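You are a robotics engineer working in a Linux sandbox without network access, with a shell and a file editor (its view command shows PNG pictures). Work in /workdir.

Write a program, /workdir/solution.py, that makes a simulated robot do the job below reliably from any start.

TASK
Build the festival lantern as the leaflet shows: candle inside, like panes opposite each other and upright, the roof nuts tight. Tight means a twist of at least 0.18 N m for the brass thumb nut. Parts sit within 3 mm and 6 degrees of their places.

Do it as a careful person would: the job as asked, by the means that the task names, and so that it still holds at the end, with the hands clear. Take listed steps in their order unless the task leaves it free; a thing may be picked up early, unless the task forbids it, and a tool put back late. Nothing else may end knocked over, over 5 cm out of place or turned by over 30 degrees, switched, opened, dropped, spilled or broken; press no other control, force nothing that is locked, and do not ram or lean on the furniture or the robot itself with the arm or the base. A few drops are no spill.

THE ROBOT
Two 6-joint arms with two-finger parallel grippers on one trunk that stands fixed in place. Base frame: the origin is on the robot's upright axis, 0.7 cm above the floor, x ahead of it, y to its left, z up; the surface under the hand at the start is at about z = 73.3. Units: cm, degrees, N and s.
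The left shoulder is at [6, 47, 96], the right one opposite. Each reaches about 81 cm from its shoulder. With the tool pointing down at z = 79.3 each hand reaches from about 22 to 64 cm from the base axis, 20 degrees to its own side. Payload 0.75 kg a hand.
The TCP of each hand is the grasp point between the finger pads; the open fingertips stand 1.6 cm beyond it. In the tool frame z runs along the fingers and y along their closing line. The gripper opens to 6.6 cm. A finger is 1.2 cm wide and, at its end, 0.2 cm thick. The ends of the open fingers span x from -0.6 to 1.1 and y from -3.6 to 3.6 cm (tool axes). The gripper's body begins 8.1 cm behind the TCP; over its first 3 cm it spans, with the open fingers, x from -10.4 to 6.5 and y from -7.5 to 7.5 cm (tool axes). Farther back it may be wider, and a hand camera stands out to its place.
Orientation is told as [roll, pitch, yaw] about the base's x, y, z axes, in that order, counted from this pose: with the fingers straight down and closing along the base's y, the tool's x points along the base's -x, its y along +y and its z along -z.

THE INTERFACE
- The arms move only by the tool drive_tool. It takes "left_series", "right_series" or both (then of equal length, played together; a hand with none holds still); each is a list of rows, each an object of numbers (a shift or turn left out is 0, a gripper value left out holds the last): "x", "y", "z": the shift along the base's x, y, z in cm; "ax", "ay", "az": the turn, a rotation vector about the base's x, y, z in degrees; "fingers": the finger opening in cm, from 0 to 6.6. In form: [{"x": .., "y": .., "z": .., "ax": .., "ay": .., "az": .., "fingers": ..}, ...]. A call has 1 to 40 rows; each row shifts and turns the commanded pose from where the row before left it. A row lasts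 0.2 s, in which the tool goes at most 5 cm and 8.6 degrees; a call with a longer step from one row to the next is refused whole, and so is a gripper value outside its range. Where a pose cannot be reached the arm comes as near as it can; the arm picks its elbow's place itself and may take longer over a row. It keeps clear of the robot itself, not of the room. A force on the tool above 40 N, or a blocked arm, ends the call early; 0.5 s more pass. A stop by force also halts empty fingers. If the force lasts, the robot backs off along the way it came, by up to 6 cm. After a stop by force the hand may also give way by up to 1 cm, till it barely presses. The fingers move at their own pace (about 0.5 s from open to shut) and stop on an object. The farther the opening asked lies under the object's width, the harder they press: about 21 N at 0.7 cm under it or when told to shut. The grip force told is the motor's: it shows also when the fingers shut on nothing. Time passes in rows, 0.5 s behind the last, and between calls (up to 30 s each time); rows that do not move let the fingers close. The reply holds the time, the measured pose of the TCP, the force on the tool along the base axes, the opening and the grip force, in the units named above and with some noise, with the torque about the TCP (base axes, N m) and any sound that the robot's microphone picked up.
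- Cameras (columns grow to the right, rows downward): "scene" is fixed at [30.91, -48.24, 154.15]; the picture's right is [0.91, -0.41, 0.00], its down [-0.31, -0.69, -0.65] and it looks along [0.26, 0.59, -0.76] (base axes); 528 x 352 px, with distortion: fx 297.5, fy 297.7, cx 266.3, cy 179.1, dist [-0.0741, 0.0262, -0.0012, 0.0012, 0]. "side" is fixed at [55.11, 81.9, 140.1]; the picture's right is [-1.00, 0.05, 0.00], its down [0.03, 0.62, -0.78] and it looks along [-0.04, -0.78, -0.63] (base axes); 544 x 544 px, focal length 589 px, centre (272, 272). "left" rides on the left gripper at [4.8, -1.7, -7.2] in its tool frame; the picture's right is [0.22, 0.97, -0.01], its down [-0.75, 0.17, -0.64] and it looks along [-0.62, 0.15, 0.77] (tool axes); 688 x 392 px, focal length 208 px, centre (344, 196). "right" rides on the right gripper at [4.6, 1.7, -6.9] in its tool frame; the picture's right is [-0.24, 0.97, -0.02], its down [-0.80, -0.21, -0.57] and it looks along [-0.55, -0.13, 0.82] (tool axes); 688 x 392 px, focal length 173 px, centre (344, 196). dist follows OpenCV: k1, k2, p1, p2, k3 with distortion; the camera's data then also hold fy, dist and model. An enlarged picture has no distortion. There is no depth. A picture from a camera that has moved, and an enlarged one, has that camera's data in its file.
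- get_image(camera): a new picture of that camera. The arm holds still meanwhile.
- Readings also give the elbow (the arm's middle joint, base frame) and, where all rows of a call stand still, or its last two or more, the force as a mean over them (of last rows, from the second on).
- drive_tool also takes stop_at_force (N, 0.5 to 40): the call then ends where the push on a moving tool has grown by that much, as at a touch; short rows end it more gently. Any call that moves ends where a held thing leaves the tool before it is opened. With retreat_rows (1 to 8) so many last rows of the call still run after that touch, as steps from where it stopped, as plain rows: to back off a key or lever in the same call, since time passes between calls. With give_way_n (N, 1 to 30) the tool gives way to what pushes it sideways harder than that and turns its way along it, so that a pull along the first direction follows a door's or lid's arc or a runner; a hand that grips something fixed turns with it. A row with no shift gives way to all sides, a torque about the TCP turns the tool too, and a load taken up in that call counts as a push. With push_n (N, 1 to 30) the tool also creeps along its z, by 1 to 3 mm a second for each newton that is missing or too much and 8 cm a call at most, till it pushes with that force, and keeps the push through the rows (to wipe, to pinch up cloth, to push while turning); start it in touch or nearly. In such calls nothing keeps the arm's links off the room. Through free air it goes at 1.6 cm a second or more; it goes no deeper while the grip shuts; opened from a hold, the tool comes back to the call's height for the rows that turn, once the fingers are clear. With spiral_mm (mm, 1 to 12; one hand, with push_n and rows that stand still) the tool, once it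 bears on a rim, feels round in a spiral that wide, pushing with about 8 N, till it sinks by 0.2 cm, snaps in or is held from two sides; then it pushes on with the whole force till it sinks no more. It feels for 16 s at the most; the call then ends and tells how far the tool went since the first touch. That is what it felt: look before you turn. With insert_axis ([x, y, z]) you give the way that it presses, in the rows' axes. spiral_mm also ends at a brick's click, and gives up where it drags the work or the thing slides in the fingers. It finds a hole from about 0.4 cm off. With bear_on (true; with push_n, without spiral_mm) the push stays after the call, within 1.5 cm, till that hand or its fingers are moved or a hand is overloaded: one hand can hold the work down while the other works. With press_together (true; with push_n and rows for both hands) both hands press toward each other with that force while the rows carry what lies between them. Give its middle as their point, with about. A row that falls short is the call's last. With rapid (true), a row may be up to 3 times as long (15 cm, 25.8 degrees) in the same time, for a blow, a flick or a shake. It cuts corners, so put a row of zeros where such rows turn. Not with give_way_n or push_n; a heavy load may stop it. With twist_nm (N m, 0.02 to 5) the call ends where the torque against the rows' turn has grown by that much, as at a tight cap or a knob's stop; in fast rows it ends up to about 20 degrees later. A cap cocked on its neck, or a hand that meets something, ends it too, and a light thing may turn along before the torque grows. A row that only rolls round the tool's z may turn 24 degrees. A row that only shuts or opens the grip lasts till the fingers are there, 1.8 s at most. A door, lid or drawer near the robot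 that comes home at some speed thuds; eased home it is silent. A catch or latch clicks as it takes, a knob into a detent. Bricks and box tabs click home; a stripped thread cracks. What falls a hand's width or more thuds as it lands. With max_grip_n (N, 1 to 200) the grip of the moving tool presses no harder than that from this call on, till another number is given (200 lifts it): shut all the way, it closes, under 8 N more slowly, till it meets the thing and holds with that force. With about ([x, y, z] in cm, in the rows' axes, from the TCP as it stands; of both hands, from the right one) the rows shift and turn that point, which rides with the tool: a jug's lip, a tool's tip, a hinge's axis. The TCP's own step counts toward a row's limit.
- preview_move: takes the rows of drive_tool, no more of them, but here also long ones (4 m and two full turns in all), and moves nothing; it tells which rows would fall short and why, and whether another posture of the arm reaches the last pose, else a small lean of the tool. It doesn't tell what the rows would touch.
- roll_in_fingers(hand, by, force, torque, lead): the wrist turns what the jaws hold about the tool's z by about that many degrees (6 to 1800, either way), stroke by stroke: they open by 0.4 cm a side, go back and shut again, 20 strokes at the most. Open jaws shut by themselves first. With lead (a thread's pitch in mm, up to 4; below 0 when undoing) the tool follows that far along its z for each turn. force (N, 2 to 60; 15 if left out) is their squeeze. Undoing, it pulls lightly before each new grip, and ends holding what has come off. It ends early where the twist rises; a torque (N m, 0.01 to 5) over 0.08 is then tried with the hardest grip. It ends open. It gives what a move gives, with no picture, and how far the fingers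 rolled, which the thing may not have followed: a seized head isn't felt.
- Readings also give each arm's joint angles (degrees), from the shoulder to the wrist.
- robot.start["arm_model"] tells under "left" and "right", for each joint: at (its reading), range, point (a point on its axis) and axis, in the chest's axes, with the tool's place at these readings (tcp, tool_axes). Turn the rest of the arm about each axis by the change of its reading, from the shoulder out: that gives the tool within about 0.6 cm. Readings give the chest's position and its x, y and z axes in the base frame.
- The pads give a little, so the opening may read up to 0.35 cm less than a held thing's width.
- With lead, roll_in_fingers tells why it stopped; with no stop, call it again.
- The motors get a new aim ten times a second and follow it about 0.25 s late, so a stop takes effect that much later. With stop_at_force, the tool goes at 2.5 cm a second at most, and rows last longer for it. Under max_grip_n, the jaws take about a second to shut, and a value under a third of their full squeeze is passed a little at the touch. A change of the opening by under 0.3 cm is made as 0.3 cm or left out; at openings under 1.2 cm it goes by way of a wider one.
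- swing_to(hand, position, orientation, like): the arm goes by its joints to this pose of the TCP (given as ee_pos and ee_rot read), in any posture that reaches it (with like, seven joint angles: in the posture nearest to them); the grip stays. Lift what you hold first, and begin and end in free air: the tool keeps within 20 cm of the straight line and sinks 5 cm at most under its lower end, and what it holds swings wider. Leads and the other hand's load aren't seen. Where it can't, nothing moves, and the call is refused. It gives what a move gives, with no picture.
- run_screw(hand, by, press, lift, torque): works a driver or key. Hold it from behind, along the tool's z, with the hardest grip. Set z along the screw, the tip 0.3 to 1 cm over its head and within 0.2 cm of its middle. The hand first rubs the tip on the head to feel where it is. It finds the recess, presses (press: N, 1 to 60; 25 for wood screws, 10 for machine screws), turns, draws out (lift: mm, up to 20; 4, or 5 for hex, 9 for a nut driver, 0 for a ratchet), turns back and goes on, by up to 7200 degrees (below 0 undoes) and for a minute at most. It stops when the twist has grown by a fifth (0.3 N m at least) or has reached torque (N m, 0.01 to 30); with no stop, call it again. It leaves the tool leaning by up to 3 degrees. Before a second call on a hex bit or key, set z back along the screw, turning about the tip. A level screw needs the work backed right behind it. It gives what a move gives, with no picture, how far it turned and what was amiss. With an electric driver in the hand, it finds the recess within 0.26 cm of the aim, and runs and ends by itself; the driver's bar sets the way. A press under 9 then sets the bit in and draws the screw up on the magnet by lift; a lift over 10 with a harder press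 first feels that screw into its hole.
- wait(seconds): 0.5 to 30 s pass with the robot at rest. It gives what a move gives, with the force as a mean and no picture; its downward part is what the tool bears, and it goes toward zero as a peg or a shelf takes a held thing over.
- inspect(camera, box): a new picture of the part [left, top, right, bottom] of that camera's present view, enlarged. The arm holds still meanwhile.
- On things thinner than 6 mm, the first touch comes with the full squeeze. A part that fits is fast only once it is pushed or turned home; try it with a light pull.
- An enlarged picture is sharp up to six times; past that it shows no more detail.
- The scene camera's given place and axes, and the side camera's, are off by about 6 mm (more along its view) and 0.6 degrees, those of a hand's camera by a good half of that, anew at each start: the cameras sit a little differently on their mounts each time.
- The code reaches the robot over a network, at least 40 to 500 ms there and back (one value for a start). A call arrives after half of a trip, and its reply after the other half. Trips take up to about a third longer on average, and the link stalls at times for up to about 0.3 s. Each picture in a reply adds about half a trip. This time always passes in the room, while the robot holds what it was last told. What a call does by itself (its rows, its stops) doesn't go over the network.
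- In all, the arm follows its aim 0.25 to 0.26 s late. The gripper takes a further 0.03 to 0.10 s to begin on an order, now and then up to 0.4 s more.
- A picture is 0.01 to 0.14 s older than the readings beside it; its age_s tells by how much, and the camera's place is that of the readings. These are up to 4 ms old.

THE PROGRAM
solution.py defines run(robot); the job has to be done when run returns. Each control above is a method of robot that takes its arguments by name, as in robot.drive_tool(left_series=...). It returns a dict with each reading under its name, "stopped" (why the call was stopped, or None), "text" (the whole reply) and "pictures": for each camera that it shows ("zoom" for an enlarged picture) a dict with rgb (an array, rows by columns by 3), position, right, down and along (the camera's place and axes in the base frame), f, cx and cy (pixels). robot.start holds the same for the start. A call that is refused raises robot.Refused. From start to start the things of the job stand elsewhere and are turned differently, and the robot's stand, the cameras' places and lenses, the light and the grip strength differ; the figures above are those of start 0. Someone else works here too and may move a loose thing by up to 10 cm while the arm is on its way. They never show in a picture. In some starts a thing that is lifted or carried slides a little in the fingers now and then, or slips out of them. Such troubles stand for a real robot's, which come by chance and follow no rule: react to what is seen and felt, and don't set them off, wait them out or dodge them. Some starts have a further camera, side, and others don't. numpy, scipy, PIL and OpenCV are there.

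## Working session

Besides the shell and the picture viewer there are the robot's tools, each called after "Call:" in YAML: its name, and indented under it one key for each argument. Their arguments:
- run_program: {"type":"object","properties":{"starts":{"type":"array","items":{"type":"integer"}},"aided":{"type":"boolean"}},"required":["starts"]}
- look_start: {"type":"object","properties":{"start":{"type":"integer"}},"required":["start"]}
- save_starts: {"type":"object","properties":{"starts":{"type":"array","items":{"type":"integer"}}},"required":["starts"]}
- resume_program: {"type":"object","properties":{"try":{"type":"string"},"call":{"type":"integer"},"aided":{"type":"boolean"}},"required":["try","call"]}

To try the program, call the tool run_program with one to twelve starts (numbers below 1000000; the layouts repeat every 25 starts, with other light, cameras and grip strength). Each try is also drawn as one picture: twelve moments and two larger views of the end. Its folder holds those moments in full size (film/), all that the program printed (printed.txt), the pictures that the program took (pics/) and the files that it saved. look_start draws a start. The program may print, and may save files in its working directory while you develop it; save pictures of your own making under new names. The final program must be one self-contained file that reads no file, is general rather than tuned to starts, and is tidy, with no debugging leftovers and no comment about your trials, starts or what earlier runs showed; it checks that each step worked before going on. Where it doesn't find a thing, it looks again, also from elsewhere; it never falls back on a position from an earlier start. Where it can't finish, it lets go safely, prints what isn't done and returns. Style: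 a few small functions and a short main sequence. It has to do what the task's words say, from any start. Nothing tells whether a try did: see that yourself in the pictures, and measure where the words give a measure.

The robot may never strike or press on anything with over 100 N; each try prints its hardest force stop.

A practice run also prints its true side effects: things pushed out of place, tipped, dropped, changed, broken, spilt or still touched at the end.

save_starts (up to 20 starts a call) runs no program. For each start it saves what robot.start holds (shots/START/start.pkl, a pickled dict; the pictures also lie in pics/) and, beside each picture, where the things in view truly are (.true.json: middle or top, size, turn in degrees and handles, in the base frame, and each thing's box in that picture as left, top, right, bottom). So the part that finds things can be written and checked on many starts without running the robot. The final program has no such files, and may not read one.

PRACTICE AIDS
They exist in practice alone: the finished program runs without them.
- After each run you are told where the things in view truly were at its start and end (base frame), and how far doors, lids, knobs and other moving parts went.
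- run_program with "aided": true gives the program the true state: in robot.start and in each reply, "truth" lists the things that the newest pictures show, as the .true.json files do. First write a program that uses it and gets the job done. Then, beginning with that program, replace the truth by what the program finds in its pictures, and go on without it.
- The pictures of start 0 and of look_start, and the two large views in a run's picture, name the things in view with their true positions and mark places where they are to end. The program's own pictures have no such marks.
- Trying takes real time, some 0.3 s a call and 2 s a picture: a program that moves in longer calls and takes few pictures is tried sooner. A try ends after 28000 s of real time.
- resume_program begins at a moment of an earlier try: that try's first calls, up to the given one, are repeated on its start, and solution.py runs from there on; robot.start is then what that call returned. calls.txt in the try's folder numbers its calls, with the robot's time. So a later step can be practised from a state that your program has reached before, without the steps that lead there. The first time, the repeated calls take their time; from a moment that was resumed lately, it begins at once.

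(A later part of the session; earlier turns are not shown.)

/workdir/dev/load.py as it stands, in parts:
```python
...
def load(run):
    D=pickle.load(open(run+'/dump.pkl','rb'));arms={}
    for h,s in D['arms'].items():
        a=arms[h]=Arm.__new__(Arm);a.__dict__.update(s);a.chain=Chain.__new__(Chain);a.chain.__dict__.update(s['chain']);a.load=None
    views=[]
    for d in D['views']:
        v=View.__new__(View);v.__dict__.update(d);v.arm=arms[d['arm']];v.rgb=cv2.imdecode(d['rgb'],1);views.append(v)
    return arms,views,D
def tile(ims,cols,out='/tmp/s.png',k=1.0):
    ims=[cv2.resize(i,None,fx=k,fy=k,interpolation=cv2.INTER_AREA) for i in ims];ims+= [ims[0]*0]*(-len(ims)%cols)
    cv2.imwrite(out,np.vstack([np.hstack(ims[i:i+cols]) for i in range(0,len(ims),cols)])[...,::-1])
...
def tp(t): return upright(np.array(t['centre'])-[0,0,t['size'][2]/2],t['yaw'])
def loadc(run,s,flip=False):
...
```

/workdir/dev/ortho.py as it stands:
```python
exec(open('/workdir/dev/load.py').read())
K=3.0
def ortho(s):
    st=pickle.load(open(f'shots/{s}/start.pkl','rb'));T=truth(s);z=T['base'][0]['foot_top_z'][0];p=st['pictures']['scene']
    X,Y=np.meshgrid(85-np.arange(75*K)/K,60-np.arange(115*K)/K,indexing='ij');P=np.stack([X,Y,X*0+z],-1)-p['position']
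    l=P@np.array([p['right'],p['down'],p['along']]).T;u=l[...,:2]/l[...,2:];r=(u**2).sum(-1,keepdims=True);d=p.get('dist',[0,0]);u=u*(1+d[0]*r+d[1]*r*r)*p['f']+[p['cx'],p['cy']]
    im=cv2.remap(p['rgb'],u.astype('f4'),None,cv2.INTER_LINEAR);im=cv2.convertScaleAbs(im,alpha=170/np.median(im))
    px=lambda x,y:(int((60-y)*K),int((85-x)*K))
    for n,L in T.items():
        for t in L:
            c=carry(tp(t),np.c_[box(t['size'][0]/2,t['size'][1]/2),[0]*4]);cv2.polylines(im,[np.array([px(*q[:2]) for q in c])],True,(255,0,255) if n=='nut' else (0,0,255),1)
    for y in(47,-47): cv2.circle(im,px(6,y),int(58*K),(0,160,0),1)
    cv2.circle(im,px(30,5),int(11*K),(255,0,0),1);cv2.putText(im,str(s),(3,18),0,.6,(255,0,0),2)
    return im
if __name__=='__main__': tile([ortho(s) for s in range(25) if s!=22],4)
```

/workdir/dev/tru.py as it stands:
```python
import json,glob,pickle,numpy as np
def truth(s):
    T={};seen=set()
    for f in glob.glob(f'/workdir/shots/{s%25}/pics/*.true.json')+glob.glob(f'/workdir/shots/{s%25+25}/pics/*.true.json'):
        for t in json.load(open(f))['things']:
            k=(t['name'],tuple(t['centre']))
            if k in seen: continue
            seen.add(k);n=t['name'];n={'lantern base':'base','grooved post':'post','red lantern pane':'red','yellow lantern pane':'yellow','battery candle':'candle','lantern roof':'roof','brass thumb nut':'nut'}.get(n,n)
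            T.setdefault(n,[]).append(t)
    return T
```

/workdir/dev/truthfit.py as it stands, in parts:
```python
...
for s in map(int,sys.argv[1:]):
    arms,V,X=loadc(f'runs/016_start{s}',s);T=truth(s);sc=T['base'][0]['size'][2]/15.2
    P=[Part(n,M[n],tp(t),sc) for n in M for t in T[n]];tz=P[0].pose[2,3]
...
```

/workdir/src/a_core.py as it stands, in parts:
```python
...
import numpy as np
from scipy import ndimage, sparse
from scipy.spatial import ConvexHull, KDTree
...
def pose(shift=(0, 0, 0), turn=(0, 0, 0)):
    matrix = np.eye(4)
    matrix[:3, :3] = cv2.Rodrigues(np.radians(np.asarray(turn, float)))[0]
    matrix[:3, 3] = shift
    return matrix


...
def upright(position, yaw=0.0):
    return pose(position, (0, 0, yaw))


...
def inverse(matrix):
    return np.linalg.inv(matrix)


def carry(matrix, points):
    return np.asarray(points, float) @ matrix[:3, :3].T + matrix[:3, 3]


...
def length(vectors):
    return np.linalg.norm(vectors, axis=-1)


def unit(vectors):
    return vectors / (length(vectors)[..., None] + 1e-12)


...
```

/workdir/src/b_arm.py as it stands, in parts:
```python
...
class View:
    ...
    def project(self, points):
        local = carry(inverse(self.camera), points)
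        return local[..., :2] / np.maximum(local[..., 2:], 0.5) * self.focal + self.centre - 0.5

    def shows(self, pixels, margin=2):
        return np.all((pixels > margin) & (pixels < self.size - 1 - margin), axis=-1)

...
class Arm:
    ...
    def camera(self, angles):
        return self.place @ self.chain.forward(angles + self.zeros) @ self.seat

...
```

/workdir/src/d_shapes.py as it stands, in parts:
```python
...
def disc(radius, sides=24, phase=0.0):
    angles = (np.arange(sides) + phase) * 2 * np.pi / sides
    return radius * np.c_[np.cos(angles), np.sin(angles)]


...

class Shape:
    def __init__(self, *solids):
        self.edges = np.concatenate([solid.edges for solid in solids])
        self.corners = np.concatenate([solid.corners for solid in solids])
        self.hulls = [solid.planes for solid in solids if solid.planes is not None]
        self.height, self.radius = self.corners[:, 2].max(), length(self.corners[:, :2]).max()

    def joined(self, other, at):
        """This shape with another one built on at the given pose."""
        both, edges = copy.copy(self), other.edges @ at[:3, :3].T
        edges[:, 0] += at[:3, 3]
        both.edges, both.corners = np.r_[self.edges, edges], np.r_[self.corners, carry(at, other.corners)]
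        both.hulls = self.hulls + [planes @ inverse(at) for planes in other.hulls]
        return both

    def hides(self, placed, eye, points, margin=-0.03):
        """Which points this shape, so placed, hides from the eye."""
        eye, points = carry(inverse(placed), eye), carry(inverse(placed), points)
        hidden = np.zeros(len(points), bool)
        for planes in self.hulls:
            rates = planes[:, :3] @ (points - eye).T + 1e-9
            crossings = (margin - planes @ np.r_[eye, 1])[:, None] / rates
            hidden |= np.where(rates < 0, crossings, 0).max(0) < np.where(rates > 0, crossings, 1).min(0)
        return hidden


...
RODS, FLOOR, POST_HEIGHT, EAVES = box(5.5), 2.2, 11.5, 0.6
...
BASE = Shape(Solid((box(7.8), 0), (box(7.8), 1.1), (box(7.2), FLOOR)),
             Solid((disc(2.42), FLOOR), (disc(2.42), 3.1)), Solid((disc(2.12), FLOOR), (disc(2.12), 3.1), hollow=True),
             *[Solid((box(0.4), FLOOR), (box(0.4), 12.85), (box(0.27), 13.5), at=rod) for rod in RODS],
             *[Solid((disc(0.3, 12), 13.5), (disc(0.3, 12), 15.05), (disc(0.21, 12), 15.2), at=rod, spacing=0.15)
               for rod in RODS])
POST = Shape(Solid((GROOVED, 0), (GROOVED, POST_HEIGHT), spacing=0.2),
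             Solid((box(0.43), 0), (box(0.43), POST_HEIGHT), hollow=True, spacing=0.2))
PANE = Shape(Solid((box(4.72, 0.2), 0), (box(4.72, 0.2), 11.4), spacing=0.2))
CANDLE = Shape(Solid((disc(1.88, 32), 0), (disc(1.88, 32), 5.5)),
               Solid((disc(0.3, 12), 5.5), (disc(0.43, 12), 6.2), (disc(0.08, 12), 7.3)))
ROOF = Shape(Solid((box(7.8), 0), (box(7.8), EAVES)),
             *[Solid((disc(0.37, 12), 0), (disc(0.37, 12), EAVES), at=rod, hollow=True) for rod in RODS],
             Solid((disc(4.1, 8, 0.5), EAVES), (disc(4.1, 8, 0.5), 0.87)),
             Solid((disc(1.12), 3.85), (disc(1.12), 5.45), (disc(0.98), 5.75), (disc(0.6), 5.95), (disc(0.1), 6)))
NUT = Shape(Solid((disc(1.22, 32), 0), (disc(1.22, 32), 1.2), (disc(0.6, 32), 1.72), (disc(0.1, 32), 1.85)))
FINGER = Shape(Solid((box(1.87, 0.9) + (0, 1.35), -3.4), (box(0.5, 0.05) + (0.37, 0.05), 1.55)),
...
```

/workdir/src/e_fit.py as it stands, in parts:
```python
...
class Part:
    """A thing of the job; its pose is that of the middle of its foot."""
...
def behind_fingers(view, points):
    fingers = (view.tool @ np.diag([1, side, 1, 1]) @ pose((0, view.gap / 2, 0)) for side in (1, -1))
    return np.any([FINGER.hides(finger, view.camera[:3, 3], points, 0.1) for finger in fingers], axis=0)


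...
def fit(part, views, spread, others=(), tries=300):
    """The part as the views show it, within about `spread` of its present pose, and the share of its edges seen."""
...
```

View /tmp/s.png

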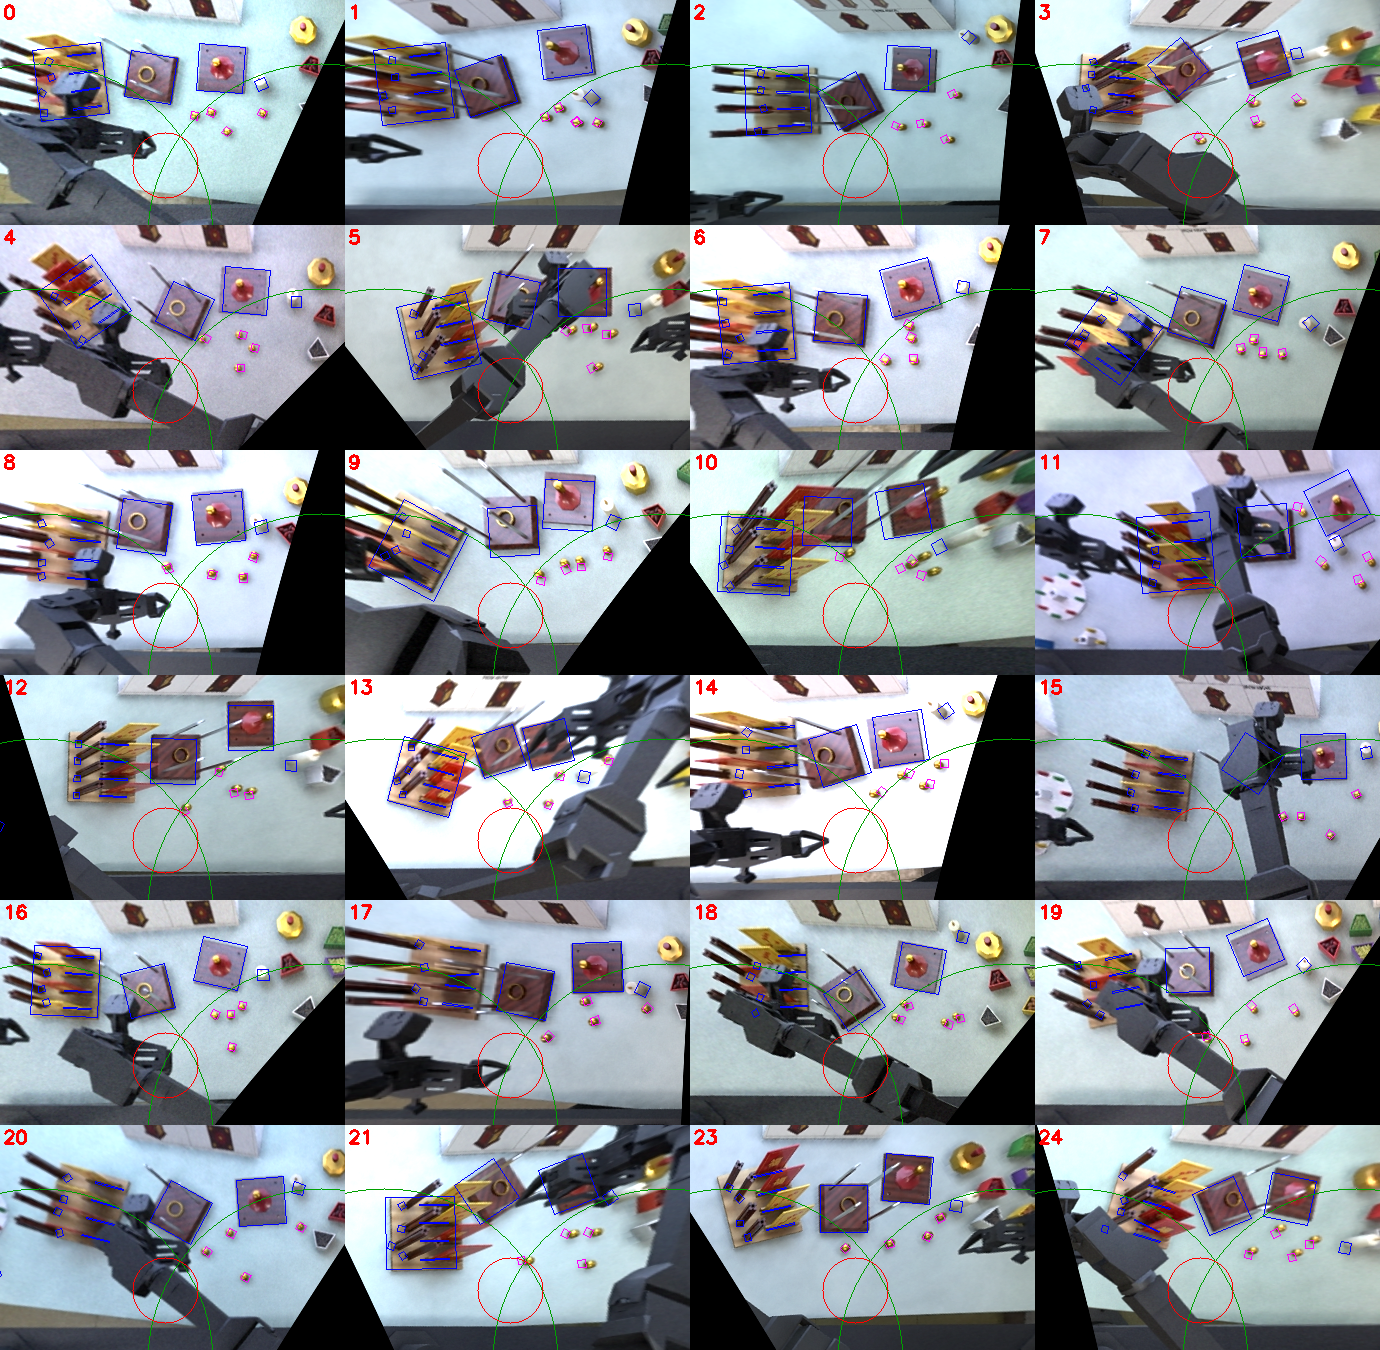

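```bash
cd /workdir; cat > dev/find0.py <<'E'
exec(open('/workdir/dev/load.py').read())
from scipy import signal
import time
CELL=.2;LOW=np.array([18,-64]);N=np.array([310,640])
def meet(v,pixels,z):
    rays=np.c_[(pixels+.5-v.centre)/v.focal,np.ones(len(pixels))]@v.camera[:3,:3].T
    return v.camera[:2,3]+rays[:,:2]*(z-v.camera[2,3])/np.minimum(rays[:,2:],-1e-3)
def strokes(points,ways,weights,low,n):
    cells=np.round((points-low)/CELL).astype(int);ok=np.all((cells>=0)&(cells<n),axis=1);f=np.zeros(n,complex)
    np.add.at(f,tuple(cells[ok].T),(weights*(unit(ways)@[1,1j])**2)[ok]);return ndimage.gaussian_filter(f,.6)
def rim_map(views,z):
    P=[];W=[];M=[]
    for v in views:
        t,m=v.edges;px=t.data[:,:2];an=np.arctan2(t.data[:,3],t.data[:,2])/2
        a=meet(v,px,z);d=meet(v,px+np.c_[-np.sin(an),np.cos(an)],z)-a
        P.append(a);W.append(d);M.append(m*np.minimum(length(d),.15))
    return strokes(*map(np.concatenate,(P,W,M)),LOW,N)
if __name__=='__main__':
  ims=[]
  for s in (3,11):
    A,V,X=loadc(f'runs/016_start{s}',s);T=truth(s);z0=T['base'][0]['foot_top_z'][0];k=T['base'][0]['size'][0]/15.6
    t=time.time();[v.edges for v in V];print(time.time()-t)
    for h in (.6,1.2,3.1,5.5,12.5):
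        t=time.time();f=np.abs(rim_map(V,z0+h*k));ims.append(np.repeat(np.clip(f*300,0,255).astype('u1')[::-1,::-1,None],3,2))
    print(time.time()-t)
  tile([ims[i+j] for i in range(5) for j in (0,5)],2,k=.9)
E
OMP_NUM_THREADS=1 python3 dev/find0.py
```

```text
0.9244585037231445
0.10042905807495117
0.8254172801971436
0.08343029022216797
```

View /tmp/s.png

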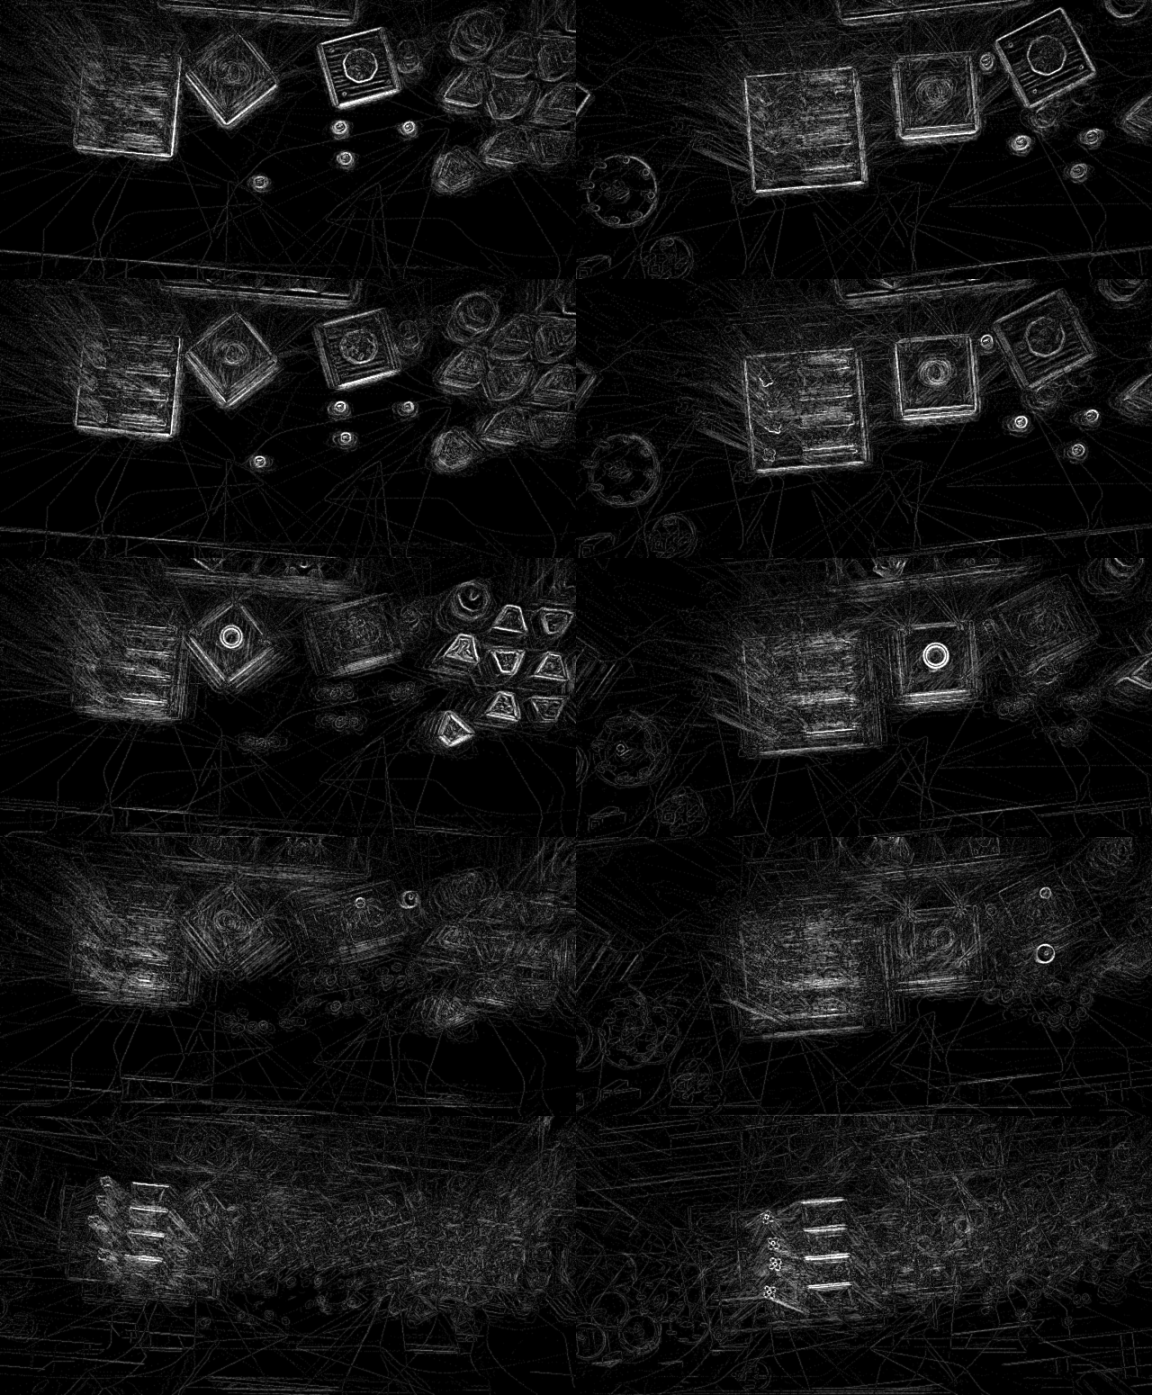

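```bash
cd /workdir; python3 - <<'E'
s=open('src/b_arm.py').read()
s=s.replace('''    def shows(self, pixels''','''    def lay(self, pixels, z):
        """Where the pixels' rays meet the level z."""
        rays = np.c_[(pixels + 0.5 - self.centre) / self.focal, np.ones(len(pixels))] @ self.camera[:3, :3].T
        return self.camera[:2, 3] + rays[:, :2] * (z - self.camera[2, 3]) / np.minimum(rays[:, 2:], -1e-3)

    def shows(self, pixels''')
open('src/b_arm.py','w').write(s)
s=open('src/d_shapes.py').read()
s=s.replace('''class Shape:
    def __init__(self, *solids):
''','''class Shape:
    """Solids that look the same after a turn by `period` (0 if round) and have a telling rim at the height `rim`."""

    def __init__(self, *solids, rim=0.0, period=0):
        self.rim, self.period = rim, period
''')
s=s.replace("               for rod in RODS])\nPOST","               for rod in RODS], rim=FLOOR, period=90)\nPOST")
s=s.replace("hollow=True, spacing=0.2))","hollow=True, spacing=0.2), rim=POST_HEIGHT, period=90)")
s=s.replace("11.4), spacing=0.2))","11.4), spacing=0.2), rim=11.4, period=180)")
s=s.replace("(disc(0.08, 12), 7.3)))","(disc(0.08, 12), 7.3)), rim=5.5)")
s=s.replace("(disc(0.1), 6)))","(disc(0.1), 6)),\n             rim=EAVES, period=90)")
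s=s.replace("(disc(0.1, 32), 1.85)))","(disc(0.1, 32), 1.85)), rim=1.2)")
open('src/d_shapes.py','w').write(s)
E
cat > src/f_find.py <<'E'


# ---------------------------------------------------------------- finding parts

CELL, MAP_CORNER, MAP_CELLS = 0.25, np.array([18, -64]), (256, 512)


def spectrum_of_strokes(points, directions, weights):
    """Draws short strokes on a map of the table, as doubled angles, and gives the map's Fourier transform."""
    drawing = np.zeros(MAP_CELLS, np.complex64)
    cells = np.round(points / CELL).astype(int) % MAP_CELLS
    np.add.at(drawing, tuple(cells.T), weights * (unit(directions) @ [1, 1j]) ** 2)
    return fft.fft2(drawing)


def level_edges(views, z):
    """The edges of all views laid on the level z, where those that truly lie at that level add up."""
    strokes = []
    for view in views:
        tree, marked = view.edges
        pixels, angle = tree.data[:, :2], np.arctan2(tree.data[:, 3], tree.data[:, 2]) / 2
        points = view.lay(pixels, z)
        directions = view.lay(pixels + np.c_[-np.sin(angle), np.cos(angle)], z) - points
        mapped = np.all((points > MAP_CORNER) & ((points - MAP_CORNER) / CELL < MAP_CELLS), axis=1)
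        strokes.append((points - MAP_CORNER, directions, mapped * marked * np.minimum(length(directions), 0.15)))
    return ndimage.fourier_gaussian(spectrum_of_strokes(*map(np.concatenate, zip(*strokes))), 0.7)


def likely_places(part, views, feet, scales, count):
    """The poses, with the foot at one of the given heights, in which the part's rim meets the most edges."""
    shape = part.shape
    rim = shape.edges[np.isclose(shape.edges[:, 0, 2], shape.rim)]
    guesses, best, chosen = [], np.zeros(MAP_CELLS), np.zeros(MAP_CELLS, int)
    for foot, scale in itertools.product(feet, scales):
        edges = level_edges(views, foot + shape.rim * scale)
        for yaw in range(0, shape.period or 1, 3):
            points, directions = carry(pose(turn=(0, 0, yaw)), rim[:, :2])[..., :2].transpose(1, 0, 2)
            score = fft.ifft2(edges * spectrum_of_strokes(points * scale, directions, 1).conj()).real
            chosen[score > best], best = len(guesses), np.maximum(best, score)
            guesses.append((foot, scale, yaw))
    peaks = np.argwhere(best == ndimage.maximum_filter(best, 13))
    for cell in peaks[np.argsort(-best[tuple(peaks.T)])[:count]]:
        foot, scale, yaw = guesses[chosen[tuple(cell)]]
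        yield replace(part, pose=upright((*(MAP_CORNER + cell * CELL), foot), yaw), scale=scale, pivot=pose((0, 0, shape.rim))), best[tuple(cell)] / len(rim)


def best_views(part, views, count=8):
    """The views that show the most of a part from nearest."""
    def worth(view):
        corners = part.corners[::max(1, len(part.corners) // 20)]
        seen = view.shows(view.project(corners)) & ~behind_fingers(view, corners)
        return seen.mean() / length(corners - view.camera[:3, 3]).mean()
    return sorted(views, key=worth)[-count:]
E
sed -i 's/from scipy import ndimage, sparse/from scipy import fft, ndimage, sparse/' src/a_core.py
cat > dev/tfind.py <<'E'
exec(open('/workdir/dev/load.py').read())
import time
for s in map(int,sys.argv[1:]):
    A,V,X=loadc(f'runs/016_start{s}',s);T=truth(s);T['pane']=T['red']+T['yellow'];t0=time.time()
    def go(n,S,feet,scales,count,sp):
        out=[]
        for p,sc in likely_places(Part(n,S,pose()),V,feet,scales,count):
            q,a=fit(p,best_views(p,V),np.array(sp),tries=40);e=min(length((q.pose-tp(t))[:2,3]) for t in T[n]);out.append((a,sc,e,q))
        print(s,n,' '.join('%s%d/%d'%('*' if e<1.5 else '',sc*100,a*100) for a,sc,e,q in out));return max(out,key=lambda o:o[0])[3]
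    b=go('base',BASE,np.arange(72.6,75.5,.4),(.93,.965,1,1.035,1.07),3,[.3,.3,.3,.3,.3,2,.02]);z,k=b.pose[2,3],b.scale
    for n,S,dz,c in(('roof',ROOF,0,3),('candle',CANDLE,0,5),('nut',NUT,0,9),('post',POST,1,10),('pane',PANE,1,9)): go(n,S,z+dz+np.array([-.3,0,.3]),[k],c,[.3,.3,.3,2 if S is PANE else .3,.3,4,0])
    print('   scale %.3f true %.3f z %.2f  %.0fs'%(k,T['base'][0]['size'][0]/15.6,z-T['base'][0]['foot_top_z'][0],time.time()-t0))
E
export OMP_NUM_THREADS=1; (python3 dev/tfind.py 0 1 2 3 5 8 > /tmp/a.txt 2>&1 & python3 dev/tfind.py 11 12 14 15 17 22 > /tmp/b.txt 2>&1; wait); cat /tmp/a.txt /tmp/b.txt | sort -k2,2 -s
```

```text
   scale 0.924 true 0.923 z -0.02  12s
   scale 0.933 true 0.936 z -0.03  12s
   scale 0.958 true 0.955 z -0.13  12s
   scale 0.959 true 0.962 z 0.01  12s
   scale 0.990 true 0.994 z -0.00  12s
   scale 0.998 true 1.000 z 0.02  12s
   scale 1.027 true 1.026 z 0.07  12s
   scale 1.050 true 1.051 z -0.12  12s
   scale 1.061 true 1.058 z -0.14  11s
   scale 1.061 true 1.058 z -0.04  12s
   scale 1.067 true 1.064 z 0.04  11s
   scale 1.070 true 1.077 z 0.13  11s
0 base *73/55 30/13 29/15
1 base *85/65 29/16 29/14
2 base *82/60 32/15 29/14
3 base *66/57 63/21 36/22
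5 base *67/55 45/15 33/20
8 base *76/57 45/13 43/16
11 base *78/57 27/13 27/14
12 base *82/67 41/16 36/20
14 base *72/52 46/14 45/12
15 base *98/64 33/13 31/14
17 base *74/64 28/16 27/17
22 base *80/65 43/18 39/21
0 candle *68/58 20/16 16/21 16/20 14/18
1 candle *80/56 29/14 17/18 16/21 15/20
2 candle *29/63 21/16 17/24 16/14 14/14
3 candle *43/60 23/21 15/15 15/27 14/23
5 candle *56/53 19/17 16/12 15/15 15/16
8 candle *68/57 17/14 14/14 14/10 13/13
11 candle *65/61 23/17 16/16 14/12 14/10
12 candle *58/63 21/17 16/14 15/20 13/14
14 candle *31/53 18/12 14/16 13/11 13/13
15 candle *48/62 21/13 19/13 19/19 19/22
17 candle *52/59 24/18 15/19 15/15 15/21
22 candle *73/64 22/21 14/13 14/17 14/22
0 nut *77/62 *68/53 *62/54 *55/57 41/29 34/21 28/26 26/26 25/19
1 nut *89/60 *83/62 *82/64 *78/61 40/26 40/26 37/22 35/23 29/25
2 nut *80/65 *78/68 *70/65 *65/60 37/28 34/24 31/25 30/27 28/25
3 nut *92/52 *84/55 *77/55 *66/53 49/30 33/21 31/23 30/30 28/23
5 nut *87/54 *85/50 *80/52 *61/50 36/22 30/22 30/21 29/25 27/24
8 nut *87/54 *80/58 *73/51 *72/54 35/21 33/17 32/22 31/19 29/23
11 nut *89/55 *66/57 *60/55 *56/57 38/28 34/25 30/24 29/22 28/25
12 nut *87/65 *78/63 *77/65 *62/68 35/27 34/22 33/30 30/20 30/26
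14 nut *106/60 *97/64 *94/63 *94/60 40/25 30/26 29/19 28/22 28/14
15 nut *77/62 *72/59 *45/56 *43/61 36/25 32/27 32/25 32/25 30/27
17 nut *106/59 *86/58 *68/60 *67/61 39/27 38/30 34/24 31/25 31/21
22 nut *88/61 *73/60 *66/59 *64/57 40/28 35/28 30/27 27/20 25/24
0 pane *98/47 *66/44 *65/50 *51/48 37/22 37/16 37/21 33/15 32/9
1 pane *105/50 *94/49 *90/57 *71/53 41/26 36/9 35/12 32/7 30/13
2 pane *137/51 *119/45 *94/44 *84/45 38/23 31/18 31/14 31/26 30/14
3 pane *83/48 *76/44 *76/44 *61/46 44/14 38/29 35/24 30/24 29/9
5 pane *123/46 *105/47 *105/49 *82/39 36/32 34/24 34/11 31/11 31/8
8 pane *114/36 *85/52 *70/42 *70/38 47/7 35/25 33/21 30/14 30/12
11 pane *106/48 *93/51 *78/41 *73/44 51/20 34/27 32/22 30/16 30/15
12 pane *135/52 *112/55 *98/49 *76/52 40/9 31/28 30/10 30/17 29/9
14 pane *91/48 *75/36 *63/42 *45/47 34/23 33/15 31/23 31/9 29/5
15 pane *129/57 *129/46 *118/42 *89/44 39/14 36/18 36/18 35/9 35/18
17 pane *121/55 *91/52 *87/49 *59/52 32/12 31/10 29/6 29/18 28/9
22 pane *104/55 *73/44 *69/48 *67/50 38/22 37/27 30/8 30/11 29/9
0 post *21/49 *17/44 *17/54 *14/40 9/17 9/15 9/14 8/18 8/17 7/13
1 post *23/57 *22/60 *21/59 *17/60 13/20 12/21 11/16 10/19 10/15 9/15
2 post *20/56 *15/48 *13/37 *13/39 10/13 10/24 10/15 10/21 9/16 9/15
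3 post *16/40 *15/51 *14/37 *10/36 8/23 7/24 7/22 6/19 6/19 6/18
5 post *26/52 *21/50 *19/61 *18/56 11/15 10/19 10/18 10/17 10/17 10/21
8 post *19/55 *19/52 *17/50 15/15 *14/48 13/18 13/13 11/21 10/16 9/9
11 post *36/60 *30/52 *29/59 *29/50 12/22 12/17 11/17 11/18 11/12 11/17
12 post *20/57 *19/54 *19/51 *18/58 12/15 11/22 10/20 10/22 10/19 10/20
14 post *18/54 *18/41 *18/45 13/16 *10/37 9/19 9/12 9/17 9/12 9/13
15 post *26/63 *25/48 *20/52 *16/45 10/16 10/19 10/15 10/16 9/22 9/15
17 post *18/47 *17/56 *16/54 16/24 12/19 11/20 10/27 10/14 9/22 9/15
22 post *19/55 *18/51 *14/47 *12/42 10/26 9/23 9/14 8/16 8/17 8/18
0 roof *71/69 41/24 37/29
1 roof *77/73 43/25 31/31
2 roof *76/72 38/25 31/26
3 roof *69/66 40/27 34/28
5 roof *79/68 33/24 30/25
8 roof *72/68 35/20 27/25
11 roof *47/63 40/24 26/21
12 roof *75/74 39/24 32/28
14 roof *77/67 37/19 32/24
15 roof *69/73 48/25 29/22
17 roof *69/73 33/25 31/32
22 roof *67/71 38/21 31/30
```

```bash
cd /workdir; python3 - <<'E'
exec(open('/workdir/dev/load.py').read())
R=[]
for s in range(25):
    T=truth(s)
    if 'pine parts board' not in T: continue
    b=T['pine parts board'][0];k=T['base'][0]['size'][0]/15.6
    P=np.unique(np.round([carry(inverse(tp(b)),t['centre'])[:2] for t in T['red']+T['yellow']],1),axis=0)/k
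    R.append([s,k,*np.array(b['size'])/k,P[:,0].min(),P[:,0].max(),P[:,1].min(),P[:,1].max()])
print(np.array(R)[::3])
E
```

```text
[[ 0.    0.99 22.95 23.95  3.02  4.43  4.63 -9.26  8.66]
 [ 4.    0.96 23.03 23.98  3.04  4.5   4.5  -9.11  8.79]
 [ 7.    1.01 22.95 23.95  2.98  4.37  4.47 -9.24  8.64]
 [11.    1.06 23.07 24.01  3.03  4.54  4.54 -8.79  9.27]
 [21.    1.01 22.95 23.95  2.98  4.47  4.57 -8.84  9.14]]
```

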